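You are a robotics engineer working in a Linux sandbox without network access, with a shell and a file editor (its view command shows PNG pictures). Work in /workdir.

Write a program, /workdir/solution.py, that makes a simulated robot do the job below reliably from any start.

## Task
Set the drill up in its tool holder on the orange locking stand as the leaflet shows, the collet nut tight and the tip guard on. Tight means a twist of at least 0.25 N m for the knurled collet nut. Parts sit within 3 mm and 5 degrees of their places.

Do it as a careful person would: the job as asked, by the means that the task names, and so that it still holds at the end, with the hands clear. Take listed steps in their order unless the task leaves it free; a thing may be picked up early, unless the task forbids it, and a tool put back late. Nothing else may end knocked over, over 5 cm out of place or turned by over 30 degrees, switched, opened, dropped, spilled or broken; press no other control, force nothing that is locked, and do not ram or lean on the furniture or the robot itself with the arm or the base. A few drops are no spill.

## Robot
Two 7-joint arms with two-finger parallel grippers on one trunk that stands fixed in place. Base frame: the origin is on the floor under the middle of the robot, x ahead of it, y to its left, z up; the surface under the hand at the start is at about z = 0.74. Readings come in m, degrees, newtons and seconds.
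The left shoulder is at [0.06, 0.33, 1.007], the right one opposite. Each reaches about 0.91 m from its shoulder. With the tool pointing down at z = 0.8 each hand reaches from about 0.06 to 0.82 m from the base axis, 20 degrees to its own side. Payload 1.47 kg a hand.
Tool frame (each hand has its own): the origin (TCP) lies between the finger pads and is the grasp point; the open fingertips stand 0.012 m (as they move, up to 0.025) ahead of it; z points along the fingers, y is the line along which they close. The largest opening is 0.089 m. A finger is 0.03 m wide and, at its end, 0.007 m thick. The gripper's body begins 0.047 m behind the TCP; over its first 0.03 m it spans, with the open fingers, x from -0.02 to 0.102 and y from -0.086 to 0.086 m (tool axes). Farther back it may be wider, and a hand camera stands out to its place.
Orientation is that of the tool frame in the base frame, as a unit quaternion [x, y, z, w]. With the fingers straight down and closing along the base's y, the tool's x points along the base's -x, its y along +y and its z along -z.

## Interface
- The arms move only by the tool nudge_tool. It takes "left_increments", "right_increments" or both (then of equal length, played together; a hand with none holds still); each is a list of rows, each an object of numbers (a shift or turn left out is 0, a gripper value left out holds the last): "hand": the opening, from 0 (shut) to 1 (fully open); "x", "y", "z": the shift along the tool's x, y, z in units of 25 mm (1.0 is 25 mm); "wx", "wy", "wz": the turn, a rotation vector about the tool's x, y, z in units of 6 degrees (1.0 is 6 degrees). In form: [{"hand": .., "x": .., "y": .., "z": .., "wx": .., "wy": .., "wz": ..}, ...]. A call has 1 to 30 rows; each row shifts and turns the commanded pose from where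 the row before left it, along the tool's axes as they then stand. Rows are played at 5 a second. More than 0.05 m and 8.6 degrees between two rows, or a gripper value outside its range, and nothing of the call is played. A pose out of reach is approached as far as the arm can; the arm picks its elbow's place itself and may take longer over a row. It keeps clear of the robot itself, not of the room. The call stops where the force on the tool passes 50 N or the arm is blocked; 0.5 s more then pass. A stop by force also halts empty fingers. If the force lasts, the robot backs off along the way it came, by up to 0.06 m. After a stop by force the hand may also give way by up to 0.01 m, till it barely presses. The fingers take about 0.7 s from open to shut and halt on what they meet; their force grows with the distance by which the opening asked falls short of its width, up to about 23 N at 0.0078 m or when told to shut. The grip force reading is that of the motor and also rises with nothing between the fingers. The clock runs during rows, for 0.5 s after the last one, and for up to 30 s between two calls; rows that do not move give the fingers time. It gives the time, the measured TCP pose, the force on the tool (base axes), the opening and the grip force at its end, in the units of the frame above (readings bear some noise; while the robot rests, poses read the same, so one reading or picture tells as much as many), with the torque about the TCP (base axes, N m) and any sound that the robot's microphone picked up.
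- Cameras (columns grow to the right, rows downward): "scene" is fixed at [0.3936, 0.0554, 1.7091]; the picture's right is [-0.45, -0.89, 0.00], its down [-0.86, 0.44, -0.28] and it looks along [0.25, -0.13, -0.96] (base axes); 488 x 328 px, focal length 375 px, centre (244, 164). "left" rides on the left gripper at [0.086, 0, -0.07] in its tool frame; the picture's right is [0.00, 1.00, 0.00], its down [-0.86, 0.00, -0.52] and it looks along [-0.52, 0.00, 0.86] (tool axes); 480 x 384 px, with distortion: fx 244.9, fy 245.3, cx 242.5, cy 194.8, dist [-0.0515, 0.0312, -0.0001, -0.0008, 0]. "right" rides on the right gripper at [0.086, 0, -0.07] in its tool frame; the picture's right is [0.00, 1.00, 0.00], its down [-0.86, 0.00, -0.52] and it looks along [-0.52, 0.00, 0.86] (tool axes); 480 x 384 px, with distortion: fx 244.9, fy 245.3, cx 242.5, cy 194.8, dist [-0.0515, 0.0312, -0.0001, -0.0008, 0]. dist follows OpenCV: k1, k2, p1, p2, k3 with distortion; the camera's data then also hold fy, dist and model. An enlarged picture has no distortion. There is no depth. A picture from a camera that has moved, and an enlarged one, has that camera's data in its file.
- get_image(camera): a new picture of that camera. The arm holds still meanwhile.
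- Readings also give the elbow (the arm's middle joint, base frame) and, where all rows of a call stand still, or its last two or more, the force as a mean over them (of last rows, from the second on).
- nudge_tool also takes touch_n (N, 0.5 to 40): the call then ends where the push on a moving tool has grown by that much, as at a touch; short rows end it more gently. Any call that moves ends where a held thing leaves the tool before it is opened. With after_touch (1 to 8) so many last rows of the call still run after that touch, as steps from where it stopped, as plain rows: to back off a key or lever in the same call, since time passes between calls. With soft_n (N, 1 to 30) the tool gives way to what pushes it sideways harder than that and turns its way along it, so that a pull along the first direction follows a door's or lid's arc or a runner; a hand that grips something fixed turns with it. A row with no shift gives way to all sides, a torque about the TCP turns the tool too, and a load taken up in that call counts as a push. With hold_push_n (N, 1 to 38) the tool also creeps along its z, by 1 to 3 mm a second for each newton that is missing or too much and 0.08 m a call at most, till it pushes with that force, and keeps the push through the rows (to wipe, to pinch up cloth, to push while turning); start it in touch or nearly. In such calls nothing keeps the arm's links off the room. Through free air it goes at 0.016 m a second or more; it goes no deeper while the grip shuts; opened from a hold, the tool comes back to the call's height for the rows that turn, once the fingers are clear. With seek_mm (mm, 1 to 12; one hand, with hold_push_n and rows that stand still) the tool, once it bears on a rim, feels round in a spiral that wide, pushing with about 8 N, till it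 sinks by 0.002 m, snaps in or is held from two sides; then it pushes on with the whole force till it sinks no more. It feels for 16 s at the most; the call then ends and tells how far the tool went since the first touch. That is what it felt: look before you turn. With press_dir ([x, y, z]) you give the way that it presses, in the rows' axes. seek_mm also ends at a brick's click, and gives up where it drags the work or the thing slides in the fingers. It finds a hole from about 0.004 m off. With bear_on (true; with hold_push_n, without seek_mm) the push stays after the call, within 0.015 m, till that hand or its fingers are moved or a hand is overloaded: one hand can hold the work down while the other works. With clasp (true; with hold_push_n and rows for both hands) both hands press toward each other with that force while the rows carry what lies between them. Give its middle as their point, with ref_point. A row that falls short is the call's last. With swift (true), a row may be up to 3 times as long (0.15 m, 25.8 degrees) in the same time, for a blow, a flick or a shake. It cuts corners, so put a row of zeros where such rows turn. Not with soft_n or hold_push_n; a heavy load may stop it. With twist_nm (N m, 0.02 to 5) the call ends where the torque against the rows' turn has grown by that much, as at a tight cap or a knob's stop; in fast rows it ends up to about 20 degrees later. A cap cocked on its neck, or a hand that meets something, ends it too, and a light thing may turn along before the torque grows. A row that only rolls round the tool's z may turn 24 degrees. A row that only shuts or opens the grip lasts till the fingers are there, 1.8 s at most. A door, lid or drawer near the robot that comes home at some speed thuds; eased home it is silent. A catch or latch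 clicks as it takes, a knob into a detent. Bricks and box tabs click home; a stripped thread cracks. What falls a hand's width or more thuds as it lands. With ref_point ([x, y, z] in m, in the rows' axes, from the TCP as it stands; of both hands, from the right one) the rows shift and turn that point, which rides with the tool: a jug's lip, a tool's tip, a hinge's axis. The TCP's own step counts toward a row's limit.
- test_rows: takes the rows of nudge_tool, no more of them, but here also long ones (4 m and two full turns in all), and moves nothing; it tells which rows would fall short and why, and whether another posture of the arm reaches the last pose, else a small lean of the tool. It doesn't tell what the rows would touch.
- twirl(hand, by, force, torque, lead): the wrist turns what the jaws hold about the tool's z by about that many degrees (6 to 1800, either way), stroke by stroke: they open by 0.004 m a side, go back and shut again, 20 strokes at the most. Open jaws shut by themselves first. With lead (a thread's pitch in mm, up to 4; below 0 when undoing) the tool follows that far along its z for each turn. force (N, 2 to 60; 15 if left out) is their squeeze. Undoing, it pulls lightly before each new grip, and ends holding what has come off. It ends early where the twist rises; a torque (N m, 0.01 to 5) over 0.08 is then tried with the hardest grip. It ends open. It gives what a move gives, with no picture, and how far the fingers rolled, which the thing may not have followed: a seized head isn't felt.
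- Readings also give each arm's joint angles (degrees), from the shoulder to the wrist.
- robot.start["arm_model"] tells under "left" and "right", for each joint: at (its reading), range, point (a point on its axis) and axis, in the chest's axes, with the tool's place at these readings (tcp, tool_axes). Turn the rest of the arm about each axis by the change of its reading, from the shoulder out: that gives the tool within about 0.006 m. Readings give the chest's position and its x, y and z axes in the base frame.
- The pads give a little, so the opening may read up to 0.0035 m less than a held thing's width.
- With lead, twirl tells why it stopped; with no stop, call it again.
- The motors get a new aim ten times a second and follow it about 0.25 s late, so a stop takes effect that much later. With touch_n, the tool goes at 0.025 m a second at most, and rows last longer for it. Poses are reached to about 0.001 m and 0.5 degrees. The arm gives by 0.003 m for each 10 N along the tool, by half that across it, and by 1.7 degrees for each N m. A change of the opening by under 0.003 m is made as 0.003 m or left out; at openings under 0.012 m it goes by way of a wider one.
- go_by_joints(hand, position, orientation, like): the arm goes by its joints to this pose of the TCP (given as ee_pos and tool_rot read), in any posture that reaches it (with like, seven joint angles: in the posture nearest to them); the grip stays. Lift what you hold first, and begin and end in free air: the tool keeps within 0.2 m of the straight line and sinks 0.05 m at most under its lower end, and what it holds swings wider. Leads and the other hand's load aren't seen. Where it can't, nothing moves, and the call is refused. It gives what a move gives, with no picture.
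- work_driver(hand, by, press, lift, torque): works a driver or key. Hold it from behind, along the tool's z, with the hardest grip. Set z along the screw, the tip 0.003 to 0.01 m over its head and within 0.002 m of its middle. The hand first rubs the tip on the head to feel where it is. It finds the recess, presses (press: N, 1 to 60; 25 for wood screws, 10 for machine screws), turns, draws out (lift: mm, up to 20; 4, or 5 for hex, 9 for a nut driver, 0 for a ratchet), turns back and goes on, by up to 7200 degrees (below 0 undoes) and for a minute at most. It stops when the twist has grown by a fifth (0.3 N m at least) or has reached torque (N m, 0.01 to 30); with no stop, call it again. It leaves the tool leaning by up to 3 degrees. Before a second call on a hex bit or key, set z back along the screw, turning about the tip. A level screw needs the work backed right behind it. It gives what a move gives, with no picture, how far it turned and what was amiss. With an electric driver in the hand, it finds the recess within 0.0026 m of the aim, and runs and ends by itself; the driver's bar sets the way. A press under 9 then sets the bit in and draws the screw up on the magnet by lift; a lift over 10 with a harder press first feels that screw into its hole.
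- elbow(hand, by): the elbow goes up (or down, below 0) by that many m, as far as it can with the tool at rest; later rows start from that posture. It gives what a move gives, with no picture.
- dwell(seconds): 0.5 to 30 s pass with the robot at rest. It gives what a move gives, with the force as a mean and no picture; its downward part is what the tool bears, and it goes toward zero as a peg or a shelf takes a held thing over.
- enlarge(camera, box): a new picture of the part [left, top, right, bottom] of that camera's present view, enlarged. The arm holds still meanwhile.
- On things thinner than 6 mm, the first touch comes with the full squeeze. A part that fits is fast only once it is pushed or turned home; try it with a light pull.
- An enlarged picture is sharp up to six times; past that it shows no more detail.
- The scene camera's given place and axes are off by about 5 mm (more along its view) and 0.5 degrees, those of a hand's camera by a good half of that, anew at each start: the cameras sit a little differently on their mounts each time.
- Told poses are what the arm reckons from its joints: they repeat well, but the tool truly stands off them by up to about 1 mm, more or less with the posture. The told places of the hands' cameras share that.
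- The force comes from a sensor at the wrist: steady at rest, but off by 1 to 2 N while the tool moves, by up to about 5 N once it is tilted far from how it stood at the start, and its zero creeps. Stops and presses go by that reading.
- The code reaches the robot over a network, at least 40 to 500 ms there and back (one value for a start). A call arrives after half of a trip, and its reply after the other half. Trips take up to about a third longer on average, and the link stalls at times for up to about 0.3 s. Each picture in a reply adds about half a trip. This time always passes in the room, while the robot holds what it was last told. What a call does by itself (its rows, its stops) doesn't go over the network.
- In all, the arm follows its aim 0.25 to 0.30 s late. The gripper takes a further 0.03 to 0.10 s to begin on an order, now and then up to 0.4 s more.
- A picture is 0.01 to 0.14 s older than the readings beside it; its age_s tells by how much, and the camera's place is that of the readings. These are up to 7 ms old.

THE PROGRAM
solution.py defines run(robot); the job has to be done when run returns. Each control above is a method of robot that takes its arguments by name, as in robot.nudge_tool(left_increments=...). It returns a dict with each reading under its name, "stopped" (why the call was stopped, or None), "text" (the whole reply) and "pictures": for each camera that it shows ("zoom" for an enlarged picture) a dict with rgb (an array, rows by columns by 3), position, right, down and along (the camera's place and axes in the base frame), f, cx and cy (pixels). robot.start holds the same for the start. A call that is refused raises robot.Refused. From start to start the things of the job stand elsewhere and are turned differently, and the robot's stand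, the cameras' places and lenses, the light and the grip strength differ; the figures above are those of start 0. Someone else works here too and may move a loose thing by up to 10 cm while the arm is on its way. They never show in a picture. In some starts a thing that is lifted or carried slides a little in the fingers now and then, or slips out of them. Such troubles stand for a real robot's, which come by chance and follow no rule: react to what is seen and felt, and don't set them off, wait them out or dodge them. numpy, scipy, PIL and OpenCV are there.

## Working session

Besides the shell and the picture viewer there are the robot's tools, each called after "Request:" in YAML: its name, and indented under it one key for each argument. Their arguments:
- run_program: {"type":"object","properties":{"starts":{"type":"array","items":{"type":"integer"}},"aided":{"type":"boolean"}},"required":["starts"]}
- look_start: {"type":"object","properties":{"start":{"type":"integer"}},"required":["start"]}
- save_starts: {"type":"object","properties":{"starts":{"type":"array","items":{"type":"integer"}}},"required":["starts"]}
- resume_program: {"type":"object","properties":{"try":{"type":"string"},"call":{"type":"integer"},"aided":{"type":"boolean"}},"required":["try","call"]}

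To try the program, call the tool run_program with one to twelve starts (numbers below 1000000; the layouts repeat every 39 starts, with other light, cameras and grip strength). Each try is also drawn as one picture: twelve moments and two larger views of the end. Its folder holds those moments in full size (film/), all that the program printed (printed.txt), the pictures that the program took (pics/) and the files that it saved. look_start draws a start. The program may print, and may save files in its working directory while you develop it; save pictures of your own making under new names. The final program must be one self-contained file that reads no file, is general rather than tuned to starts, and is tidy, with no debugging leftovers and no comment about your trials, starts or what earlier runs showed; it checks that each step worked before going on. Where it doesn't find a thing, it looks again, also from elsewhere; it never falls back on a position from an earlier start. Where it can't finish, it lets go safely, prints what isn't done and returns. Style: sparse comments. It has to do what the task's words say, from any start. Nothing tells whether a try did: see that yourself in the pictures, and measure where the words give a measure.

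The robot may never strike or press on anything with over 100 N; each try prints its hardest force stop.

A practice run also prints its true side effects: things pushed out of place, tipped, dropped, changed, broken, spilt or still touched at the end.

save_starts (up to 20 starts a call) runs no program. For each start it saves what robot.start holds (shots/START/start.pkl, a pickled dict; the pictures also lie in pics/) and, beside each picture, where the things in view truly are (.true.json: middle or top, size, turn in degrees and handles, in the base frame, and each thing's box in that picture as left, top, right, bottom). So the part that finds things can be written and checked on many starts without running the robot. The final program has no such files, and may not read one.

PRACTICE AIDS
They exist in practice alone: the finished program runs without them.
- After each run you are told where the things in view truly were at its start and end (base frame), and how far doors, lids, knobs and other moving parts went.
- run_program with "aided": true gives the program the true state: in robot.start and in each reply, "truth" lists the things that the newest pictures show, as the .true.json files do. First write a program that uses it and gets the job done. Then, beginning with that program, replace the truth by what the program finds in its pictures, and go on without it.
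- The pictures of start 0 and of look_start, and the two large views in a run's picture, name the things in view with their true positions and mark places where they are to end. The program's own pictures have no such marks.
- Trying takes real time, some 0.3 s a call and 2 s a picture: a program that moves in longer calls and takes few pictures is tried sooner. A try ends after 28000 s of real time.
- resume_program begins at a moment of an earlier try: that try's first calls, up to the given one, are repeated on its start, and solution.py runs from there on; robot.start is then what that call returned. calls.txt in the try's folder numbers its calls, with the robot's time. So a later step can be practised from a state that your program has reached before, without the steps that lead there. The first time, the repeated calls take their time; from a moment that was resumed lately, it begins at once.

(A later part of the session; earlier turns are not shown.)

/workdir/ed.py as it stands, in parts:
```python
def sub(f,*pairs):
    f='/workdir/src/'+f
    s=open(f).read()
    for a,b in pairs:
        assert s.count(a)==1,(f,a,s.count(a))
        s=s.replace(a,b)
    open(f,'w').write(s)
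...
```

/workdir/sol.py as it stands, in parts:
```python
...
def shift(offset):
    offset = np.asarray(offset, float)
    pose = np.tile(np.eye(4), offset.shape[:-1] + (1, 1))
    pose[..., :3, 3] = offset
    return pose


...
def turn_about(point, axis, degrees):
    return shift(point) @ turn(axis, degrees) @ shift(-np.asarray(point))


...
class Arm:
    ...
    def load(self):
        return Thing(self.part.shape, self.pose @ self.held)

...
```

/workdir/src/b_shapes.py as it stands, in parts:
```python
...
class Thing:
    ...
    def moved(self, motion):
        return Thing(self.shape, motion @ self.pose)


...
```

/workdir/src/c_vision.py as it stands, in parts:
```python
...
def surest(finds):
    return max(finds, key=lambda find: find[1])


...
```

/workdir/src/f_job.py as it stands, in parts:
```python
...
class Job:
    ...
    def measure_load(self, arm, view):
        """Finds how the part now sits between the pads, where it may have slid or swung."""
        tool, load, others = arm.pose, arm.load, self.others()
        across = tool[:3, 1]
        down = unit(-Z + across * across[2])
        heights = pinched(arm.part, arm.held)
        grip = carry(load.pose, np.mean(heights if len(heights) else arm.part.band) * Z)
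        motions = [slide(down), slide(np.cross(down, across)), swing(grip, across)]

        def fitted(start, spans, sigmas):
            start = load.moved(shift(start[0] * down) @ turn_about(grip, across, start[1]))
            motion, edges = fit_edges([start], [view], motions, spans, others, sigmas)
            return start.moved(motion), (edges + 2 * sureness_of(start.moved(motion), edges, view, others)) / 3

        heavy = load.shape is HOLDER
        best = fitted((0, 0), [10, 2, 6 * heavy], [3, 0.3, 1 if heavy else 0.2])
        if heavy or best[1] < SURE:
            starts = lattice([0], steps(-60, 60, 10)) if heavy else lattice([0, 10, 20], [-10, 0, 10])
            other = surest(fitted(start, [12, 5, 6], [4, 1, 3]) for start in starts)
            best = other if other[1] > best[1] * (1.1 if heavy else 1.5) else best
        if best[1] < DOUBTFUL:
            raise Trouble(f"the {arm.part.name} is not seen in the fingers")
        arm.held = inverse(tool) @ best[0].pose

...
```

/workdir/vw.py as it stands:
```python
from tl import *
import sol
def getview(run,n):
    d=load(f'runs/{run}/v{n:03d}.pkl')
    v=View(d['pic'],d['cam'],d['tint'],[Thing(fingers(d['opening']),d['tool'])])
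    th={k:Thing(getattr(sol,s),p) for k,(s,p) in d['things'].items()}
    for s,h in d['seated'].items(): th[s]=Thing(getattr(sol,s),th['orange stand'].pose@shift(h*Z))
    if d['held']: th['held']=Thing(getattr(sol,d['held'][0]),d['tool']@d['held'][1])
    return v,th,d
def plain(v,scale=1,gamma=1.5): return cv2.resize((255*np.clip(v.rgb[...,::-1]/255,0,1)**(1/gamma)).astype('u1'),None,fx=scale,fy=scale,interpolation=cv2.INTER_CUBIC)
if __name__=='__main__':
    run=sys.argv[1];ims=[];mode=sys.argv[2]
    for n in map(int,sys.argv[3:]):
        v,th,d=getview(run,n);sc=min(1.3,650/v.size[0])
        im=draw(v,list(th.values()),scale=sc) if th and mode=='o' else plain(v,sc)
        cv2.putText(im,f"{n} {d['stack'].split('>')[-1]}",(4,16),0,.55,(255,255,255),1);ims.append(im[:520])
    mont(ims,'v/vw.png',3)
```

```bash
cd /workdir && sed -n 280,540p src/f_job.py; cat build.py; cat dbg.py; cat sm.sh
```

```text
        self.let_go(arm, station.opening)

    def unload(self, arm):
        """Puts the held part on a free spot: properly if the grip allows it, else by touch with the fingers down."""
        part, place = arm.part, self.free_place(arm.part)
        if self.station(arm, place):
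            return self.set_down(arm, place)
        spot = shift(self.free_spots(part)[0] + (TABLE + fingertip(part.width)) * Z) @ DOWNWARD
        self.travel(arm, shift(130 * Z) @ spot)
        arm.line(spot, pace=5, touch_n=3.5)
        self.let_go(arm, part.width + 12)

    def goal(self, part):
        """Where the part belongs. The holder may also be left on top of the keys, to be turned home from there."""
        seat, rise = self.seat(part.seat), self.top() - part.seat - part.shape.low[2] + 25
        if part.shape is not HOLDER:
            return Place(seat @ SPINS, rise, part.fall)
        poses = np.vstack([seat @ turn(Z, [0, 180]), seat @ shift(KEY_HEIGHT * Z) @ SPINS[1::2]])
        return Place(poses, rise, costs=12 * (np.arange(len(poses)) > 1))

    def aim(self, arm):
        """Measures the held part and the stand in one view."""
        part = arm.part
        corners = np.vstack([carry(arm.load.pose, part.shape.corners), carry(self.seat(part.seat), part.shape.corners),
                             carry(self.seat(77), lattice([-34, 34], [-34, 34], [0]))])
        view = arm.look_at(corners, margin=8)
        self.measure_load(arm, view)
        self.measure_stand(view, [arm.load])

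    def line_up(self, arm, station, height):
        """Brings the part to that height right over its seat; gives the tool pose that seats it.

        Gives None if the part has turned so far in the fingers that the station no longer serves.
        """
        seated = inverse(self.seat(0)) @ shift(-station.fall * Z) @ station.tool @ arm.held
        for looks in range(3):
            self.aim(arm)
            tool = self.seat(0) @ seated @ inverse(arm.held)
            if rotation_between(tool, station.tool) > 8:
                return None
            if looks and arm.miss(shift(height * Z) @ tool) < 1.3:
                break
            arm.reach(shift(height * Z) @ tool, pace=5, tolerance=0.9, touch_n=5)
        return tool

    def insert(self, arm):
        part, goal = arm.part, self.goal(arm.part)
        mouth, tries = goal.rise - 25, 0
        for _ in range(4):
            station = self.approach(arm, goal)
            tool = self.line_up(arm, station, mouth + 5)
            if tool is None:
                continue
            station = self.station(arm, Place((tool @ arm.held)[None], 0, part.fall)) or station
            if self.lower(arm, tool, mouth, station.fall, feel=tries > 0):
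                return self.let_go(arm, station.opening)
            arm.reach(shift((mouth + 12) * Z) @ tool, pace=5)
            tries += 1
        raise Trouble(f"the {part.name} does not go in")

    def lower(self, arm, tool, mouth, fall, feel):
        """Lowers the held part by touch; tells whether it is in far enough to be let go."""
        def left():
            return arm.pose[2, 3] - tool[2, 3] - fall

        part, end = arm.part, fall or -4
        for height in steps(mouth - 4, end, 22):
            if arm.line(shift(height * Z) @ tool, pace=2.5, touch_n=part.push):
                break
        if part.shape is HOLDER:
            return left() < 40
        if left() > 2.5 and feel:
            arm.nudge([{}], hold_push_n=part.push + 2, seek_mm=3, press_dir=(-arm.pose[2, :3]).tolist())
        return left() < 2.5

    # ---- checking and tightening

    def look_at_stand(self, arm, part):
        """A view of the stand with the part's place in it, and the stand's pose as this view has it."""
        expected = Thing(part.shape, self.seat(self.seated.get(part, part.seat)))
        corners = [carry(expected.pose, part.shape.corners), carry(self.seat(77), STAND.corners * [1, 0.6, 0])]
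        view = arm.look_at(np.vstack(corners), margin=15)
        return view, self.measure_stand(view, [expected], without=part)

    def height_of(self, arm, part):
        """Looks from the side how high the part sits on the stand's axis; None if it is not seen there."""
        def effort(tool):
            return arm.kinematics.easiest(tool, arm.joints)[1] + rotation_between(tool, arm.pose) / 100

        above = self.seat(max(self.top(), part.seat + part.shape.high[2]) + 75)
        spots = above @ SPINS[::3, None] @ shift([(-20, -110, 0), (-20, 110, 0)]) @ DOWNWARD
        expected = [Thing(part.shape, self.seat(part.seat + raised)) for raised in (0, KEY_HEIGHT)]
        self.travel(arm, min(spots.reshape(-1, 4, 4), key=effort), avoid=expected)
        view, stand = self.look_at_stand(arm, part)
        others = [Thing(STAND, stand)] + self.assembly(part)
        best = 0.5 if part.shape is COLLET else DOUBTFUL, None   # the holder's bare nose looks much like the collet
        for height in steps(part.seat - NUT_TRAVEL, self.top(part) - part.shape.low[2], 8):
            thing = Thing(part.shape, stand @ shift(height * Z))
            foot = carry(thing.pose, part.shape.low[2] / 3 * Z)
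            motions = [slide(stand[:3, 2]), swing(foot, X), swing(foot, Y)]
            motion, edges = fit_edges([thing], [view], motions, [5, 6, 6], others, [10, 3, 3])
            sureness = sureness_of(thing.moved(motion), edges, view, others)
            if sureness > best[0]:
                best = sureness, (inverse(stand) @ motion @ thing.pose)[2, 3]
        return best[1]

    def check(self, arm, part):
        """Books the part as seated if it is seen so, or as loose if it is stuck higher up."""
        height = self.height_of(arm, part)
        if height is None:
            return
        if height < part.seat + 3:
            self.seated[part] = part.seat
        elif part.shape is HOLDER and height < part.seat + KEY_HEIGHT + 4:
            self.seated[part] = part.seat + KEY_HEIGHT
        else:
            self.things[part.name] = Thing(part.shape, self.seat(height))

    def install(self, part):
        arm = self.take(part, self.goal(part))
        if arm is None:
            return self.rearrange(part)
        self.insert(arm)
        self.check(arm, part)
        if part not in self.seated:
            raise Trouble(f"the {part.name} is not in its place")

    def rearrange(self, part):
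        """Moves a part that cannot go straight to its place to a clear spot, turned the right way if possible."""
        place = self.free_place(part)
        arm = self.take(part, place) or self.take(part.endwise(), place)
        if arm is None:
            self.doubts.append(self.things.pop(part.name).middle)
            raise Trouble(f"the {part.name} cannot be grasped where it is")
        self.set_down(arm, place)

    def straddle(self, part, depth):
        """Puts open fingers round a part in the stand from above, with their tips at that height along it."""
        held = inverse(shift((depth + fingertip(part.width)) * Z) @ DOWNWARD)
        others = [thing for thing in self.others() if thing.shape is not part.shape]
        place = Place(self.seat(self.seated[part]) @ SPINS, BACK_OFF)
        options = stations({arm: arm.joints for arm in self.arms}, part, place, held, others)
        if not options:
            raise Trouble(f"no hand can reach the {part.name} from above")
        arm = min(options, key=lambda arm: options[arm].cost)
        tool = options[arm].tool
        self.make_way_for(arm)
        self.travel(arm, shift(BACK_OFF * Z) @ tool, options[arm].joints)
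        arm.grip(part.width + 14)
        self.look_at_stand(arm, part)
        tool[:2, 3] = self.seat(0)[:2, 3]
        arm.reach(shift(20 * Z) @ tool, pace=10, tolerance=1.3, touch_n=4)
        arm.reach(tool, pace=5, tolerance=1, touch_n=4)
        return arm

    def turn_home(self, holder):
        """Turns the holder on top of the keys, pressing lightly, till its slots sink over them."""
        arm = self.straddle(holder, 25)
        start, way = arm.pose, 1
        for _ in range(4):
            arm.reach(start, tolerance=1.5)
            arm.grip(0)
            if arm.nudge([{"wz": 0.6 * way}] * 30, hold_push_n=5, twist_nm=0.25)["stopped"]:
                way = -way
            sunk = start[2, 3] - arm.pose[2, 3]
            arm.grip(holder.width + 14)
            if sunk > 4:
                break
        self.let_go(arm, holder.width + 14)
        self.check(arm, holder)

    def tighten(self, nut):
        arm = self.straddle(nut, 5)
        for _ in range(5):
            reply = arm.call("twirl", hand=arm.hand, by=1800, force=15, torque=NUT_TORQUE, lead=NUT_LEAD)
            tight = "rose to the torque" in reply["text"]
            if tight or reply["stopped"]:
                break
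        self.let_go(arm, nut.width + 20)
        self.lift(arm, (30,))
        height = self.height_of(arm, nut)
        self.seated[nut] = height or self.seated[nut]
        if not tight or height is None or height > nut.seat - NUT_TRAVEL + 3:
            raise Trouble("the nut is not tight")
        self.seated[nut] = nut.seat - NUT_TRAVEL

    def recover(self):
        """Gets the hands free and clear, and looks again."""
        for arm in self.arms:
            if arm.part:
                if arm.load.middle[2] < TABLE + self.top() + 80:
                    self.lift(arm)
                self.unload(arm)
            elif room(arm.pose, hand_spheres(arm.opening), self.others()) < 12:
                arm.reach(arm.pose @ shift(-40 * Z), pace=10, tolerance=15)
        part = next(iter(self.loose()), None)
        if part and part.name not in self.things and "orange stand" in self.things:
            arm = min(self.arms, key=lambda arm: np.linalg.norm(arm.pose[:3, 3] - self.seat(200)[:3, 3]))
            self.make_way_for(arm)
            self.check(arm, part)
        if self.missing():
            self.survey()

    def persist(self, step, done):
        """Repeats a step till it is done. A part that slips out costs little of the patience."""
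        patience, troubled = 6, False
        while patience > 0:
            try:
                if troubled:
                    troubled = False
                    self.recover()
                if not done():
                    step()
                if done():
                    return True
                patience -= 0.5
            except (Trouble, self.robot.Refused) as trouble:
                print(f"{trouble}; trying again")
                patience, troubled = patience - (0.4 if isinstance(trouble, Dropped) else 1), True
        return False

    def work(self):
        """Does the steps in the leaflet's order; gives those that are not done."""
        tasks = [("find the stand", self.survey, lambda: "orange stand" in self.things)]
        for part in PARTS:
            tasks.append((f"fit the {part.name}", lambda p=part: self.install(p), lambda p=part: p in self.seated))
            if part.shape is HOLDER:
                tasks.append(("turn the holder onto the keys", lambda p=part: self.turn_home(p),
                              lambda p=part: self.seated[p] == p.seat))
            if part.shape is NUT:
                tasks.append(("tighten the nut", lambda p=part: self.tighten(p),
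                              lambda p=part: self.seated[p] == p.seat - NUT_TRAVEL))
        for index, (_, step, done) in enumerate(tasks):
            self.banned, self.doubts = [], []
            if not self.persist(step, done):
                return [name for name, _, _ in tasks[index:]]
        return []

    def finish(self):
        for arm in self.arms:
            try:
                if arm.part:
                    self.recover()
                self.travel(arm, self.parking(arm))
            except (Trouble, self.robot.Refused) as trouble:
                print(trouble)


def run(robot):
    job = Job(robot)
    undone = job.work()
    job.finish()
    print("Not done: " + ", ".join(undone) if undone else "The drill is set up.")
import glob,sys
src=''.join(open(f).read() for f in sorted(glob.glob('/workdir/src/[a-y]_*.py')))
open('/workdir/sol.py','w').write(src.rstrip()+'\n')
if len(sys.argv)>1:
    open('/workdir/solution.py','w').write(src.rstrip()+'\n'+''.join('\n\n'+open(f).read() for f in sys.argv[1:] if f!='final'))
# ---- development logging
import pickle, sys, time, traceback, resource
np.set_printoptions(precision=1, suppress=True, linewidth=200)
_L = open("log.txt", "w"); _S = dict(n=0, calls=0, job=None, truth=[], t0=time.time(), clock=0)
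_NAMES = {v: k for k, v in list(globals().items()) if isinstance(v, Shape)}
def _log(*a):
    print(f"[{_S['calls']} t{_S['clock']:.0f}]", *a, file=_L, flush=True)
def _stack():
    return ">".join(f.name for f in traceback.extract_stack() if hasattr(Job, f.name) and f.name not in ("work", "persist"))
class _Spy:
    def __init__(s, r):
        s._r = r; s.start = r.start; s.Refused = r.Refused
        if "left" not in r.start.get("pictures", {}):
            s.start = dict(r.start, pictures={c: r.get_image(camera=c)["pictures"][c] for c in ("left", "right", "scene")})
    def __getattr__(s, name):
        def f(**kw):
            _S["calls"] += 1
            try: r = getattr(s._r, name)(**kw)
            except s._r.Refused as e:
                _log("REFUSED", name, e); raise
            _S["clock"] = r.get("clock", _S["clock"])
            if r.get("truth"): _S["truth"] = r["truth"]
            h = kw.get("hand") or ("left" if "left_increments" in kw else "right" if "right_increments" in kw else None)
            if h:
                extra = {k: v for k, v in r.items() if not k.startswith(("left", "right", "chest")) and k not in ("text", "pictures", "stopped", "truth", "clock") and "allow a turn" not in k}
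                _log(" ", name[:5], h[0], np.array(r[h + "_ee_pos"]) * 1e3, "F", r[h + "_contact_force"], "w%.1f" % (r[h + "_grip_width"] * 1e3),
                     {k: v for k, v in kw.items() if k in ("touch_n", "seek_mm", "twist_nm")} or "", r["stopped"] or "", extra or "")
                if r["stopped"] and "as much as was asked" not in r["stopped"]: _log("TEXT", r["text"][:300].replace("\n", " | "))
            return r
        return f
_view0 = Arm.view
def _view(self, picture):
    v = _view0(self, picture); job = _S["job"]; _S["n"] += 1; v.n = _S["n"]
    pic = dict(picture, rgb=np.clip(picture["rgb"] * min(1, 255 / picture["rgb"].max()) + .5, 0, 255).astype("u1"))
    pickle.dump(dict(pic=pic, cam=v.pose, tint=self.tint, tool=self.pose, opening=self.opening, hand=self.hand, stack=_stack(), truth=_S["truth"],
                     things={k: (_NAMES[t.shape], t.pose) for k, t in dict(job.things, leaflet=job.leaflet).items() if t}, seated={_NAMES[p.shape]: h for p, h in job.seated.items()},
                     held=(_NAMES[self.part.shape], self.held) if self.part else None), open(f"v{v.n:03d}.pkl", "wb"))
    _log(f"VIEW {v.n}", _stack(), self.hand, "lens", self.lens, "rss", resource.getrusage(0).ru_maxrss // 1024, "cpu %.0f" % time.process_time())
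    return v
Arm.view = _view
def _true(shape):
    key = {"HOLDER": "holder", "RING": "ring", "COLLET": "collet", "DRILL": "bit", "NUT": "nut", "GUARD": "guard"}.get(_NAMES.get(shape))
    return next((t for t in _S["truth"] if key and t["name"].endswith(key)), None)
def _err(th):
    t = _true(th.shape)
    return "" if not t else f"TRUTH err {th.middle - np.array(t['centre']) * 1e3} tilt {t['tilt']} est {angle(th.pose[:3, 2], Z):.1f}"
def _show(th): return f"{_NAMES.get(th.shape)} {th.middle} ax {np.round(th.pose[:3, 2] * 100).astype(int)} {_err(th)}"
_ex0 = examine
def examine(guess, view, others):
    t = time.time(); th, q = _ex0(guess, view, others)
    _log("EXAMINE", view.n, _show(th), "d", th.middle - guess.middle, "%.0fdeg" % rotation_between(th.pose, guess.pose), "q%.2f %.0fs" % (q, time.time() - t))
    return th, q
_fl0 = find_leaflet
def find_leaflet(views):
    th = _fl0(views); _log("LEAFLET", th and th.pose[:2, 3], th and np.degrees(np.arctan2(-th.pose[0, 1], th.pose[1, 1])).round(1)); return th
def _wrap(name):
    f0 = getattr(Job, name)
    def f(self, *a, **k):
        t = time.time()
        before = a[0].held if name == "measure_load" else self.things["orange stand"].pose if name == "measure_stand" else None
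        r = f0(self, *a, **k)
        if name == "plan":
            if r is None: _log("PLAN none", a[0].name, "%.1fs" % (time.time() - t))
            else:
                H = r.grasp.tool; T = r.pick.tool
                _log("PLAN", a[0].name, r.arm.hand, "cost %.1f/%.1f/%.1f" % (r.cost, r.grasp.cost, r.pick.cost), "lean %.0f" % (angle(H[:3, 2], -Z) * np.sign(H[2, 0])), "tip", carry(H, fingertip(a[0].width) * Z), "tilt %.0f" % angle(T[:3, 2], -Z), "open", r.pick.opening, "%.1fs" % (time.time() - t))
        elif name == "find":
            th = self.things.get(a[0]); _log("FIND", a[0], th and _show(th), "%.1fs" % (time.time() - t))
        elif name == "station": _log("STATION", *(("cost %.1f" % r.cost, r.tool[:3, 3], "fall", r.fall, r.joints.round()) if r else ("none",)))
        elif name == "measure_load": _log("LOAD", _show(a[0].load), "d", (a[0].held - before)[:3, 3], "%.1fdeg" % rotation_between(before, a[0].held))
        elif name == "measure_stand": _log("STAND", self.things["orange stand"].pose[:2, 3], "d", (self.things["orange stand"].pose - before)[:2, 3])
        elif name == "recheck":
            if r is False: _log("RECHECK failed", a[0])
        else: _log(name.upper(), r)
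        return r
    setattr(Job, name, f)
for _n in ("plan", "find", "station", "height_of", "lower", "measure_load", "measure_stand", "recheck"): _wrap(_n)
_init0 = Trouble.__init__
def _tinit(self, msg):
    _init0(self, msg); _log("TROUBLE", _stack(), msg)
Trouble.__init__ = _tinit
def run(robot):
    job = _S["job"] = Job(_Spy(robot))
    try:
        undone = job.work(); job.finish()
    except Exception:
        _log(traceback.format_exc()); raise
    print("Not done: " + ", ".join(undone) if undone else "The drill is set up.", "real %.0f s" % (time.time() - _S["t0"]))
#!/bin/bash
# sm.sh 018 : summary of a batch
for r in runs/$1_*; do echo == $r $(grep -o 'rss [0-9]* cpu [0-9]*' $r/log.txt | tail -1) surveys $(grep -c 'VIEW.*survey' $r/log.txt) "|" $(grep HEIGHT_OF $r/log.txt | awk '{printf "%.1f ", $4}'); grep -E "TROUBLE|REFUSED|PLAN none|DROP|LOWER False" $r/log.txt | cut -c1-170; done
```

```bash
cd /workdir && cat t_srch.py t_hgt.py t_hand.py fake.py; ls runs | tr '\n' ' '; df -h /workdir | tail -1
```

```text
from bench import *
res={}
runs=[r for r in RUNS if r[:3] in sys.argv[2:]]
for run,n,kind,v,d,here in cases(runs[int(sys.argv[1])::2],10):
    if kind!='survey': continue
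    th0=initial(run)
    if d['seated'] or any(tr(d,k) and k not in here for k in KEY): continue
    for k in ('holder','collet','nut','guard','ring'):
        t=th0[k];others=[x for j,x in th0.items() if j!=k and (j not in KEY or j=='bit' or x.shape.radius>t.shape.radius)]
        vis=colour_match(t,v,[x for j,x in th0.items() if j!=k])[1];t0=time.time()
        if vis>0.6:
            r=search(t.shape,*rests(t.shape)[0],v,others);ok=r[0] is not None and np.linalg.norm(r[0].middle-t.middle)<8
            res.setdefault((k,'true'),[]).append((r[1]*ok,time.time()-t0))
            if r[1]*ok<SURE: print(run,n,k,'vis %.2f'%vis,ok,'%.2f'%r[1],flush=True)
        elif vis<0.02 and k in ('holder','collet','nut') and n<5:
            r=surest(search(t.shape,a,b,v,others) for a,b in rests(t.shape))
            res.setdefault((k,'false'),[]).append((r[1],time.time()-t0))
            if r[0]: print(run,n,k,'FALSE',r[0].middle.round(),'%.2f'%r[1],flush=True)
for k,r in sorted(res.items()):
    r=np.array(r);print(k,len(r),'q',np.percentile(r[:,0],[0,10,50,100]).round(2),'time',np.percentile(r[:,1],[50,100]).round(1))
from vw import *
import sol
KEY={HOLDER:'holder',RING:'ring',COLLET:'collet',DRILL:'bit',NUT:'nut',GUARD:'guard'}
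class A:
    class kinematics:
        easiest=staticmethod(lambda *a:(0,0))
    joints=0;pose=np.eye(4)
Q=[];s0=sol.sureness_of
def sp(*a): r=s0(*a);Q.append(r);return r
sol.sureness_of=sp
res={}
runs=[r[5:] for p in sys.argv[2:] for r in sorted(glob.glob(f'runs/{p}*'))]
for run in runs[int(sys.argv[1])::2]:
    for f in sorted(glob.glob(f'runs/{run}/v*.pkl')):
        d=load(f)
        if 'height_of' not in d['stack']: continue
        n=int(f[-7:-4]);v,th,d=getview(run,n)
        j=Job.__new__(Job);j.things={k:t for k,t in th.items() if k in d['things']};j.arms=[]
        j.seated={p:d['seated'][s] for p in PARTS for s in d['seated'] if getattr(sol,s) is p.shape}
        part=PARTS[4] if 'tighten' in d['stack'] else PARTS[0] if 'turn_home' in d['stack'] else next(p for p in PARTS if p not in j.seated)
        j.travel=lambda *a:0
        j.look_at_stand=lambda arm,part:(v,j.measure_stand(v,[Thing(part.shape,j.seat(j.seated.get(part,part.seat)))],without=part))
        Q.clear();h=j.height_of(A,part);T=tr(d,KEY[part.shape])
        c=np.array(T['centre'])*1e3 if T else np.zeros(3);on=np.linalg.norm(c[:2]-j.seat(0)[:2,3])<12
        ht=c[2]-TABLE-part.shape.middle[2]
        res.setdefault((part.name,bool(on)),[]).append((max(Q),(h or 0)-ht if on else 0))
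        if T and (on and (h is None or abs(h-ht)>2) or not on and h is not None): print(run,n,part.name,h and round(h,1),'true',on and ht,T['tilt'],'q%.2f'%max(Q),flush=True)
for k,r in sorted(res.items()):
    r=np.array(r);print(k,len(r),'q',np.percentile(r[:,0],[0,50,100]).round(2),'err',np.percentile(r[:,1],[0,50,100]).round(1))
from vw import *
import sol
class A:
    def __init__(s,d): s.pose=d['tool'];s.part=next(p for p in PARTS if p.shape is getattr(sol,d['held'][0]));s.held=d['held'][1]
    load=property(lambda s:Thing(s.part.shape,s.pose@s.held))
class J:
    def __init__(s,th): s.o=[t for k,t in th.items() if k!='held']
    def others(s): return s.o
S=[];f0=sol.surest
def sp(f):
    r=f0(f);S.append(r[1]);return r
sol.surest=sp
rng=np.random.default_rng(0)
KEY={"HOLDER": "holder", "RING": "ring", "COLLET": "collet", "DRILL": "bit", "NUT": "nut", "GUARD": "guard"}
for run in sys.argv[1:]:
    last=None
    for f in sorted(glob.glob(f'runs/{run}/v*.pkl')):
        d=load(f)
        if not d['held'] or d['held'][0]==last: continue
        last=d['held'][0];n=int(f[-7:-4]);v,th,d=getview(run,n);T=tr(d,KEY[last]);out=[]
        for pert in (0,1):
            a=A(d);S.clear()
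            if pert:
                g=carry(a.held,pinched(a.part,a.held).mean()*Z);pv=rng.uniform(-30,30);up=inverse(a.pose)[:3,2]
                a.held=shift(up*rng.uniform(0,8))@turn_about(g,Y,pv)@a.held
            try: Job.measure_load(J(th),a,v);e=a.load.middle-np.array(T['centre'])*1e3;out.append(f"{e.round(1)} tilt {angle(a.load.pose[:3,2],Z):.0f}/{T['tilt']} wide {S and round(S[0],2)}")
            except Trouble as e: out.append('FAIL')
        print(run[4:],n,last,out[0],'| pv %.0f'%pv,out[1],flush=True)
from vw import *
import sol
START=load('shots/0/start.pkl')
class FR:
    start=START
    class Refused(Exception): pass
def fakejob(run,n):
    v,th,d=getview(run,n);j=Job(FR());j.things={k:t for k,t in th.items() if k not in d['seated'] and k not in('held','leaflet')}
    j.seated={p:d['seated'][k] for k in d['seated'] for p in PARTS if p.shape is getattr(sol,k)}
    j.leaflet=find_leaflet([getview(run,i)[0] for i in (2,4)])
    return j,v,d
001_start0 003_start0 004_start0 005_start0 006_start8 007_start8 008_start8 009_start8 010_start0 010_start1 010_start10 010_start11 010_start12 010_start2 010_start3 010_start4 010_start5 010_start6 010_start7 010_start9 011_start8 012_start0 012_start1 012_start10 012_start11 012_start12 012_start2 012_start3 012_start4 012_start5 012_start6 012_start7 012_start9 013_start1 014_start0 014_start1 014_start10 014_start13 014_start14 014_start15 014_start16 014_start17 014_start18 014_start19 014_start2 014_start8 015_start16 016_start16 017_start39 017_start40 017_start41 017_start47 017_start49 017_start52 017_start53 017_start54 017_start55 017_start56 017_start57 017_start58 018_start79 018_start81 018_start82 018_start83 018_start84 018_start85 018_start87 018_start88 018_start91 018_start93 018_start94 018_start95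 019_start117 019_start118 019_start119 019_start121 019_start125 019_start128 019_start129 019_start130 019_start131 019_start132 019_start135 019_start136 020_start156 020_start158 020_start159 020_start161 020_start163 020_start165 020_start167 020_start169 020_start170 020_start172 020_start174 020_start175 /dev/vda        252G   13G   69G  16% /
```

```bash
cd /workdir && export OMP_NUM_THREADS=1 OPENBLAS_NUM_THREADS=1 && python3 - <<'E'
from ed import *
sub('src/f_job.py',
("""        def fitted(start, spans, sigmas):
            start = load.moved(shift(start[0] * down) @ turn_about(grip, across, start[1]))
""","""        def fitted(slid, swung, spans, sigmas):
            start = load.moved(shift(slid * down) @ turn_about(grip, across, swung))
"""),
("best = fitted((0, 0), [10","best = fitted(0, 0, [10"),
("surest(fitted(start, [12, 5, 6], [4, 1, 3]) for start in starts)","surest(fitted(*start, [12, 5, 6], [4, 1, 3]) for start in starts)"))
E
python3 build.py dbg.py
sed -i 's/j.travel=lambda \*a:0/j.travel=lambda *a,**k:0;j.leaflet=None/' t_hgt.py
(python3 t_srch.py 0 014 017 > v/s0.txt 2>&1 &) ; python3 t_srch.py 1 014 017 > v/s1.txt 2>&1; sleep 20; cat v/s0.txt v/s1.txt
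```

```text
014_start0 2 collet FALSE [561. -73. 760.] 0.25
014_start16 4 collet FALSE [636.  48. 760.] 0.29
017_start39 2 collet FALSE [561. -73. 760.] 0.26
017_start41 2 nut FALSE [666.  40. 775.] 0.23
017_start41 4 holder vis 1.00 True 0.33
017_start55 4 collet FALSE [636.  48. 760.] 0.31
('collet', 'false') 10 q [0.   0.   0.   0.31] time [5.1 5.8]
('collet', 'true') 22 q [0.42 0.49 0.56 0.65] time [0.4 0.5]
('guard', 'true') 27 q [0.44 0.57 0.62 0.69] time [0.2 0.3]
('holder', 'false') 2 q [0. 0. 0. 0.] time [7.9 8.3]
('holder', 'true') 28 q [0.33 0.35 0.41 0.5 ] time [3.1 4.8]
('nut', 'false') 2 q [0.   0.02 0.11 0.23] time [5.9 6.3]
('nut', 'true') 32 q [0.5  0.51 0.62 0.73] time [0.4 0.5]
('ring', 'true') 18 q [0.68 0.69 0.71 0.79] time [0.2 0.2]
014_start13 2 nut FALSE [614. 216. 761.] 0.31
014_start15 4 nut vis 0.60 True 0.28
017_start40 2 holder vis 1.00 True 0.31
017_start40 7 holder vis 1.00 True 0.32
017_start52 2 nut FALSE [535. 248. 761.] 0.30
('collet', 'false') 9 q [0. 0. 0. 0.] time [4.3 5.5]
('collet', 'true') 27 q [0.34 0.4  0.47 0.58] time [0.4 0.7]
('guard', 'true') 38 q [0.52 0.55 0.61 0.67] time [0.2 0.5]
('holder', 'false') 6 q [0. 0. 0. 0.] time [6.5 8.5]
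('holder', 'true') 32 q [0.31 0.34 0.41 0.53] time [2.7 4.9]
('nut', 'false') 2 q [0.3  0.3  0.3  0.31] time [4.8 5.3]
('nut', 'true') 28 q [0.28 0.51 0.61 0.74] time [0.3 0.7]
('ring', 'true') 26 q [0.66 0.67 0.7  0.76] time [0.2 0.3]Traceback (most recent call last):
  File "<stdin>", line 2, in <module>
  File "/workdir/ed.py", line 3, in sub
    s=open(f).read()
      ~~~~^^^
FileNotFoundError: [Errno 2] No such file or directory: '/workdir/src/src/f_job.py'
```

```bash
cd /workdir && export OMP_NUM_THREADS=1 OPENBLAS_NUM_THREADS=1 && cat ed.py && python3 - <<'E'
from ed import *
sub('f_job.py',
("""        def fitted(start, spans, sigmas):
            start = load.moved(shift(start[0] * down) @ turn_about(grip, across, start[1]))
""","""        def fitted(slid, swung, spans, sigmas):
            start = load.moved(shift(slid * down) @ turn_about(grip, across, swung))
"""),
("best = fitted((0, 0), [10","best = fitted(0, 0, [10"),
("surest(fitted(start, [12, 5, 6], [4, 1, 3]) for start in starts)","surest(fitted(*start, [12, 5, 6], [4, 1, 3]) for start in starts)"))
E
python3 build.py dbg.py; diff -r src src_020; cat bench.py vw.py
```

```text
def sub(f,*pairs):
    f='/workdir/src/'+f
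    s=open(f).read()
    for a,b in pairs:
        assert s.count(a)==1,(f,a,s.count(a))
        s=s.replace(a,b)
    open(f,'w').write(s)
def between(f,a,b,new):
    f='/workdir/src/'+f
    s=open(f).read();assert s.count(a)==1,(a,s.count(a));i=s.index(a);j=s.index(b,i+1) if b else len(s)
    open(f,'w').write(s[:i]+new+s[j:])
diff -r src/b_shapes.py src_020/b_shapes.py
168c168
< DRILL = Shape([(0, 0, ANY), (6, 0, STEEL), (6, 45.5, YELLOW), (6, 81.5, YELLOW), (0, 85, ANY)])
---
> DRILL = Shape([(0, 0, ANY), (6, 0, ANY), (6, 45.5, YELLOW), (6, 81.5, YELLOW), (0, 85, ANY)])
diff -r src/c_vision.py src_020/c_vision.py
188c188
<     return YELLOW if shape is DRILL else np.bincount(painted(shape)[2]).argmax()
---
>     return np.bincount(painted(shape)[2]).argmax()
292c292
<         points, ray = carry(pose, skin), view.eye - pose[:3, 3]
---
>         points = carry(pose, skin)
295,297c295
<         perches = (shift(rise * ray / ray[2]) @ pose for rise in (0, 7, 14))   # it may lie on a stand's foot
<         pose = next((perch for perch in perches if not clashes(perch, 5)), None)
<         if pose is None or not in_sight(carry(pose, skin[::5]), view.eye, others).any():
---
>         if clashes(pose, 10) or not in_sight(points[::5], view.eye, others).any():
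diff -r src/f_job.py src_020/f_job.py
223,224c223,224
<         def fitted(slid, swung, spans, sigmas):
<             start = load.moved(shift(slid * down) @ turn_about(grip, across, swung))
---
>         def fitted(swung, spans, sigmas):
>             start = load.moved(turn_about(grip, across, swung))
229c229
<         best = fitted(0, 0, [10, 2, 6 * heavy], [3, 0.3, 1 if heavy else 0.2])
---
>         best = fitted(0, [10, 2, 6 * heavy], [3, 0.3, 1 if heavy else 0.2])
231,232c231
<             starts = lattice([0], steps(-60, 60, 10)) if heavy else lattice([0, 10, 20], [-10, 0, 10])
<             other = surest(fitted(*start, [12, 5, 6], [4, 1, 3]) for start in starts)
---
>             other = surest(fitted(swung, [12, 5, 6], [4, 1, 3]) for swung in steps(-60, 60, 10))
from vw import *
import sol,re
KEY={'holder':HOLDER,'ring':RING,'collet':COLLET,'bit':DRILL,'guard':GUARD,'nut':NUT}
def initial(run):
    n=int(run.split('start')[1])%39
    th=truth(n)
    for k in range(5,12):
        try: l=load(f'runs/{run}/v{k:03d}.pkl')['things'].get('leaflet')
        except FileNotFoundError: break
        if l: th['leaflet']=Thing(LEAFLET,l[1]);break
    return th
def cases(runs,maxn=60):
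    """(run,n,view,data,things truly there,key) for loose parts still at their first place"""
    for run in runs:
        th0=initial(run)
        for f in sorted(glob.glob(f'runs/{run}/v*.pkl'))[:maxn]:
            n=int(f[-7:-4])
            if n in (1,3): continue
            d=load(f);kind=d['stack'].split('>')[-1]
            if kind not in ('survey','look_closely'): continue
            v,th,d=getview(run,n)
            here={k:t for k,t in th0.items() if k not in KEY}
            here.update({k:th[k] for k in d['seated']})
            for k in KEY:
                T=tr(d,k)
                if T and np.linalg.norm(np.array(T['centre'])*1e3-th0[k].middle)<3: here[k]=th0[k]
            yield run,n,kind,v,d,here
RUNS=[r[5:] for p in ('012','014','017') for r in sorted(glob.glob(f'runs/{p}_*'))]
if __name__=='__main__':
    rows=[];half=int(sys.argv[1])
    for run,n,kind,v,d,here in cases(RUNS[half::2],24):
        for k in KEY:
            if k not in here: continue
            t=here[k];others=[x for j,x in here.items() if j!=k]
            if colour_match(t,v,others)[1]<0.6: continue
            if kind!='survey' and np.linalg.norm(t.middle-v.eye)>260: continue
            mot=[slide(X),slide(Y)]+([swing(t.middle,Z)] if k=='holder' else [])
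            m,e=fit_edges([t],[v],mot,[7,7,4][:len(mot)],others);g=t.moved(m);c,vis=colour_match(g,v,others)
            rows.append((k,kind,run,n,e,c,vis,blending(g,v),backed(g,v,others),fit_loose(t,v,others,mot,[7,7,4][:len(mot)])[1],np.linalg.norm(g.middle-t.middle),g.pose))
    pickle.dump(rows,open(f'v/bench{half}.pkl','wb'))
from tl import *
import sol
def getview(run,n):
    d=load(f'runs/{run}/v{n:03d}.pkl')
    v=View(d['pic'],d['cam'],d['tint'],[Thing(fingers(d['opening']),d['tool'])])
    th={k:Thing(getattr(sol,s),p) for k,(s,p) in d['things'].items()}
    for s,h in d['seated'].items(): th[s]=Thing(getattr(sol,s),th['orange stand'].pose@shift(h*Z))
    if d['held']: th['held']=Thing(getattr(sol,d['held'][0]),d['tool']@d['held'][1])
    return v,th,d
def plain(v,scale=1,gamma=1.5): return cv2.resize((255*np.clip(v.rgb[...,::-1]/255,0,1)**(1/gamma)).astype('u1'),None,fx=scale,fy=scale,interpolation=cv2.INTER_CUBIC)
if __name__=='__main__':
    run=sys.argv[1];ims=[];mode=sys.argv[2]
    for n in map(int,sys.argv[3:]):
        v,th,d=getview(run,n);sc=min(1.3,650/v.size[0])
        im=draw(v,list(th.values()),scale=sc) if th and mode=='o' else plain(v,sc)
        cv2.putText(im,f"{n} {d['stack'].split('>')[-1]}",(4,16),0,.55,(255,255,255),1);ims.append(im[:520])
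    mont(ims,'v/vw.png',3)
```

```bash
cd /workdir && export OMP_NUM_THREADS=1 OPENBLAS_NUM_THREADS=1 && (python3 t_hgt.py 0 018 019 > v/s0.txt 2>&1 &) ; python3 t_hgt.py 1 018 019 > v/s1.txt 2>&1; sleep 20; cat v/s0.txt v/s1.txt
```

```text
018_start82 20 drill 101.4 true 103.5 0 q0.52
018_start87 20 drill 101.4 true 103.5 0 q0.54
018_start94 27 drill 101.0 true 103.5 0 q0.52
019_start131 20 drill 101.2 true 103.5 0 q0.50
('collet', False) 1 q [0.38 0.38 0.38] err [0. 0. 0.]
('collet', True) 12 q [0.61 0.64 0.66] err [-1.  -0.5  0.2]
('collet nut', False) 1 q [0.01 0.01 0.01] err [0. 0. 0.]
('collet nut', True) 24 q [0.59 0.66 0.73] err [-1.4 -0.5  0.2]
('drill', True) 12 q [0.49 0.53 0.58] err [-2.5 -1.6  0. ]
('marking ring', True) 12 q [0.54 0.58 0.62] err [-1.2 -0.6  0.1]
('tip guard', True) 12 q [0.56 0.69 0.73] err [-1.3 -0.5  0.5]
('tool holder', False) 2 q [0. 0. 0.] err [0. 0. 0.]
('tool holder', True) 14 q [0.5  0.6  0.65] err [-0.4  0.2  1.1]
019_start118 11 tool holder 83.5 true 86.5 4 q0.54
019_start118 17 marking ring 95.5 true 98.0 0 q0.55
019_start118 21 collet 101.3 true 104.0 0 q0.62
019_start118 29 collet nut 125.6 true 128.0 0 q0.56
019_start118 35 tip guard 145.9 true 148.0 0 q0.66
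019_start121 20 drill 100.8 true 103.5 0 q0.51
019_start132 26 drill 101.2 true 103.5 0 q0.54
('collet', False) 1 q [0.39 0.39 0.39] err [0. 0. 0.]
('collet', True) 12 q [0.53 0.63 0.65] err [-2.7 -1.   0.1]
('collet nut', False) 2 q [0. 0. 0.] err [0. 0. 0.]
('collet nut', True) 24 q [0.56 0.63 0.77] err [-2.4 -0.6  0.2]
('drill', True) 12 q [0.43 0.52 0.58] err [-2.7 -1.7 -1.3]
('marking ring', True) 12 q [0.51 0.58 0.65] err [-2.5 -1.   0.2]
('tip guard', False) 6 q [0.04 0.04 0.06] err [0. 0. 0.]
('tip guard', True) 11 q [0.59 0.66 0.75] err [-2.1 -0.6  0.3]
('tool holder', False) 2 q [0.   0.01 0.01] err [0. 0. 0.]
('tool holder', True) 16 q [0.48 0.6  0.65] err [-3.   0.1  1.2]
```

```bash
cd /workdir && export OMP_NUM_THREADS=1 OPENBLAS_NUM_THREADS=1 && (python3 t_hand.py 018_start79 018_start81 018_start82 018_start83 018_start84 018_start85 > v/s0.txt 2>&1 &) ; python3 t_hand.py 019_start117 019_start118 019_start119 019_start121 019_start125 019_start128 > v/s1.txt 2>&1; sleep 25; cat v/s0.txt v/s1.txt
```

```text
start79 6 HOLDER [ 0.1 -0.6  1.3] tilt 0/1 wide 0.56 | pv 8 [ 0.1 -0.8  1.1] tilt 0/1 wide 0.56
start79 10 RING [-0.2 -1.1  0.6] tilt 0/0 wide [] | pv -28 [-1.2 -0.7 -3.2] tilt 27/0 wide []
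start79 14 COLLET [-1.1 -1.   0.8] tilt 0/0 wide [] | pv 19 [-1.3 -0.9  0.4] tilt 1/0 wide 0.59
start79 18 DRILL [-0.5 -0.9  0.4] tilt 0/0 wide [] | pv 6 [ 2.1 -1.9  4.6] tilt 7/0 wide []
start79 22 NUT [-0.1 -1.   0.5] tilt 0/0 wide [] | pv 3 [-0.  -1.   0.5] tilt 2/0 wide []
start79 28 GUARD [-0.4 -0.8  0.8] tilt 0/0 wide [] | pv 19 [-0.4 -0.8  4. ] tilt 19/0 wide []
start81 7 HOLDER [ 0.9 -0.3 -0.5] tilt 4/4 wide 0.52 | pv 21 [ 0.9 -0.3 -0.5] tilt 4/4 wide 0.52
start81 11 RING [ 0.5 -0.4 -0.7] tilt 0/0 wide [] | pv 14 [-0.1 -0.1 -1.4] tilt 0/0 wide 0.68
start81 25 COLLET [-0.3  0.8  0.9] tilt 0/1 wide [] | pv 22 [ 2.9 -1.1  3.5] tilt 22/1 wide []
start81 29 DRILL [0.  0.9 0.8] tilt 0/1 wide [] | pv -12 [-3.7 -2.1  3.7] tilt 12/1 wide []
start81 41 NUT [ 0.   1.2 -0.2] tilt 0/0 wide [] | pv -28 [ 0.1  1.2 -1. ] tilt 28/0 wide 0.38
start81 47 GUARD [-0.2 -0.  -0.7] tilt 0/0 wide [] | pv 10 [ 0.2  0.3 -2. ] tilt 10/0 wide []
start82 6 HOLDER [ 0.2 -0.7  1.1] tilt 6/5 wide 0.56 | pv 7 [ 0.2 -0.7  1.1] tilt 6/5 wide 0.57
start82 10 RING [ 1.  -0.2 -0.5] tilt 0/0 wide [] | pv 30 [ -1.1   1.6 -10.7] tilt 15/0 wide 0.25
start82 14 COLLET [ 0.3 -0.7 -0.7] tilt 0/0 wide [] | pv 11 [ 0.4 -0.7 -0.8] tilt 1/0 wide 0.52
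start82 18 DRILL [ 1.4 -0.6 -0.5] tilt 0/0 wide 0.37 | pv 11 [5.5 1.7 3.8] tilt 11/0 wide 0.34
start82 22 NUT [ 0.9 -0.4 -1.6] tilt 0/0 wide [] | pv -22 [ 0.4 -0.7 -2.1] tilt 1/0 wide 0.51
start82 28 GUARD [ 1.2 -0.3 -1.2] tilt 0/0 wide [] | pv 2 [ 1.3 -0.3 -1.6] tilt 2/0 wide []
start83 10 HOLDER [-0.1  0.2  0.9] tilt 0/0 wide 0.49 | pv -1 [-0.1  0.3  0.9] tilt 0/0 wide 0.49
start83 16 RING [ 0.6 -0.3 -0.4] tilt 0/0 wide [] | pv 26 [ 0.6 -0.3 -0.5] tilt 0/0 wide 0.68
start83 20 COLLET [ 0.4 -0.9 -0.6] tilt 0/0 wide [] | pv 4 [ 1.1 -1.3 -1.2] tilt 4/0 wide []
start83 24 DRILL [-2.3  0.  -0.1] tilt 0/0 wide [] | pv 6 [-0.4  1.2 -0.7] tilt 6/0 wide []
start83 28 NUT [-0.5  0.6  0.5] tilt 0/0 wide [] | pv -7 [-0.2  0.8  0.6] tilt 7/0 wide []
start83 34 GUARD [-1.5  0.1  0.1] tilt 0/0 wide [] | pv -16 [-2.8 -0.7  7. ] tilt 16/0 wide []
start84 6 HOLDER [-0.3 -0.9  0.3] tilt 0/0 wide 0.59 | pv -25 [-0.3 -1.1  0.2] tilt 0/0 wide 0.6
start84 10 RING [0.2 0.3 0.1] tilt 0/0 wide [] | pv 17 [-0.3  0.6 -0.6] tilt 0/0 wide 0.71
start84 22 COLLET [ 0.2 -0.2  1.6] tilt 0/0 wide [] | pv 23 [ 0.7 -0.5  0.7] tilt 0/0 wide 0.66
start84 28 DRILL [0.6 0.7 0.2] tilt 0/0 wide [] | pv -10 [-2.3 -1.7 -4.5] tilt 10/0 wide []
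start84 32 NUT [ 0.7  0.9 -0.7] tilt 0/0 wide [] | pv -3 [ 0.7  0.9 -0.5] tilt 3/0 wide []
start84 38 GUARD [ 0.4  0.2 -0.1] tilt 0/0 wide [] | pv -16 [-0.  -0.1  3.4] tilt 16/0 wide []
start85 8 HOLDER [0.8 0.6 1.9] tilt 0/0 wide 0.52 | pv -6 [0.8 0.5 1.8] tilt 0/0 wide 0.52
start85 12 RING [ 1.   0.  -1.1] tilt 0/0 wide [] | pv -25 [ 0.4  0.2 -1.9] tilt 2/0 wide 0.73
start85 16 COLLET [-0.  -0.  -0.2] tilt 0/0 wide [] | pv -12 [-0.1  0.  -0.3] tilt 0/0 wide 0.6
start85 20 DRILL [0.2 0.5 0.1] tilt 0/0 wide [] | pv -18 [-8.8  3.7  4.7] tilt 20/0 wide 0.5
start85 24 NUT [ 0.4 -0.2 -0.1] tilt 0/0 wide [] | pv -8 [ 0.7 -0.3 -0.2] tilt 8/0 wide []
start85 30 GUARD [-0.1  0.8 -1.7] tilt 0/0 wide [] | pv 8 [ 0.4  1.3 -3.8] tilt 8/0 wide []
start117 6 HOLDER [0.5 0.1 0.7] tilt 0/0 wide 0.56 | pv 8 [0.6 0.3 0.4] tilt 0/0 wide 0.56
start117 10 RING [-0.2 -1.8 -0.1] tilt 0/0 wide [] | pv -28 [-0.8 -1.4 -2.6] tilt 28/0 wide []
start117 14 COLLET [ 0.5 -0.9 -0.3] tilt 0/0 wide [] | pv 19 [-0.  -0.7 -1.8] tilt 1/0 wide 0.58
start117 18 DRILL [-0.1 -0.1 -0.4] tilt 0/0 wide [] | pv 6 [2.1 1.7 4.4] tilt 6/0 wide []
start117 22 NUT [ 0.2 -0.9 -0.3] tilt 0/1 wide [] | pv 3 [ 0.4 -1.  -0.4] tilt 3/1 wide []
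start117 28 GUARD [-0.8 -0.2 -0.7] tilt 0/0 wide [] | pv 19 [-1.8  0.5 -2.3] tilt 1/0 wide 0.57
start118 8 HOLDER [ 2.6 -1.4 10.1] tilt 19/11 wide 0.32 | pv 21 [ 2.6 -1.2  8.3] tilt 18/11 wide 0.4
start118 15 RING [ 0.9 -0.3 -1.7] tilt 0/0 wide [] | pv 14 [ 0.1 -0.  -2.7] tilt 0/0 wide 0.66
start118 19 COLLET [ 1.2 -0.5 -2. ] tilt 0/0 wide [] | pv 22 [-1.7  0.5 -4.6] tilt 1/0 wide 0.54
start118 23 DRILL [ 1.4 -0.9 -1.5] tilt 0/0 wide [] | pv -12 [ -6.9   2.2 -18.4] tilt 23/0 wide 0.67
start118 27 NUT [ 1.7 -0.7 -2.5] tilt 0/0 wide [] | pv -28 [ 2.6 -1.  -2.6] tilt 16/0 wide 0.41
start118 33 GUARD [ 1.3 -1.3 -2.6] tilt 0/0 wide [] | pv 10 [ 1.4 -1.3  2.6] tilt 10/0 wide []
start119 12 HOLDER [-0.  -0.2  1.3] tilt 1/1 wide 0.5 | pv 7 [ 0.2 -0.8  1.1] tilt 2/1 wide 0.5
start119 22 RING [ 0.1  0.2 -0.2] tilt 0/0 wide [] | pv 30 [0.6 1.3 0.7] tilt 11/0 wide 0.27
start119 26 COLLET [ 0.2 -0.2 -0.2] tilt 0/0 wide [] | pv 11 [ 0.6 -2.3 -2.7] tilt 11/0 wide []
start119 30 DRILL [-0.7 -0.2 -1. ] tilt 0/0 wide [] | pv 11 [ 2.3  3.3 -3.7] tilt 11/0 wide []
start119 37 NUT [ 0.3 -0.9 -0.5] tilt 0/0 wide [] | pv -22 [ 1.3 -1.8 -0.4] tilt 22/0 wide []
start119 43 GUARD [ 0.1  0.4 -0.7] tilt 0/0 wide [] | pv 2 [ 0.   0.3 -1.1] tilt 1/0 wide []
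start121 6 HOLDER [ 0.6 -0.4  0.6] tilt 0/0 wide 0.63 | pv -1 [ 0.7 -0.9  0.6] tilt 1/0 wide 0.63
start121 10 RING [ 0.4 -0.3 -0.6] tilt 0/0 wide [] | pv 26 [ 0.5 -0.5 -0.4] tilt 1/0 wide 0.69
start121 14 COLLET [ 0.3 -0.3 -0.6] tilt 0/0 wide [] | pv 4 [ 0.9 -0.8 -1.2] tilt 4/0 wide []
start121 18 DRILL [ 0.6  1.4 -0.7] tilt 0/1 wide [] | pv 6 [ 2.6  2.5 -1.5] tilt 6/1 wide []
start121 22 NUT [-0.1  1.3 -0.5] tilt 0/0 wide [] | pv -7 [-0.4  1.1 -0.9] tilt 0/0 wide 0.49
start121 28 GUARD [-0.3  1.1 -0.6] tilt 0/0 wide [] | pv -16 [0.2 1.3 2.3] tilt 16/0 wide []
start125 6 HOLDER [-1.6  2.4  0.4] tilt 1/1 wide 0.58 | pv -25 [-1.7  2.7 -0. ] tilt 1/1 wide 0.58
start125 10 RING [-0.8  2.1 -0.1] tilt 0/0 wide [] | pv 17 [-1.4  1.8 -0.8] tilt 0/0 wide 0.72
start125 15 COLLET [-0.5  1.4 -0.7] tilt 0/0 wide [] | pv 23 [ 1.8  2.2 -2.4] tilt 10/0 wide 0.4
start125 19 DRILL [-0.6  1.5 -1.3] tilt 0/0 wide [] | pv -10 [-4.2  0.2 -4.4] tilt 10/0 wide []
start125 23 NUT [-1.1  1.6 -0.3] tilt 0/0 wide [] | pv -3 [-1.2  1.5 -0.2] tilt 3/0 wide []
start125 29 GUARD [-0.5  1.2 -0.3] tilt 0/0 wide [] | pv -16 [-0.2  1.4 -6.8] tilt 16/0 wide []
start128 6 HOLDER [ 1.  -0.2  0.6] tilt 0/0 wide 0.52 | pv -6 [1.  0.  0.3] tilt 0/0 wide 0.52
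start128 10 RING [ 0.5  0.3 -0.7] tilt 0/0 wide [] | pv -25 [-0.1  0.8 -4.6] tilt 25/0 wide []
start128 14 COLLET [ 0.8 -0.2 -0.9] tilt 0/0 wide [] | pv -12 [ 0.3 -0.6 -1.7] tilt 0/0 wide 0.54
start128 18 DRILL [ 0.7  0.3 -0.3] tilt 0/0 wide 0.37 | pv -18 [-5.4 -3.2  3. ] tilt 18/0 wide 0.39
start128 22 NUT [ 0.1  0.4 -0.4] tilt 0/0 wide [] | pv -8 [ 0.4  0.6 -0.2] tilt 8/0 wide []
start128 28 GUARD [-0.3  0.  -1.2] tilt 0/0 wide [] | pv 8 [-0.2  0.1 -1.7] tilt 8/0 wide []
```

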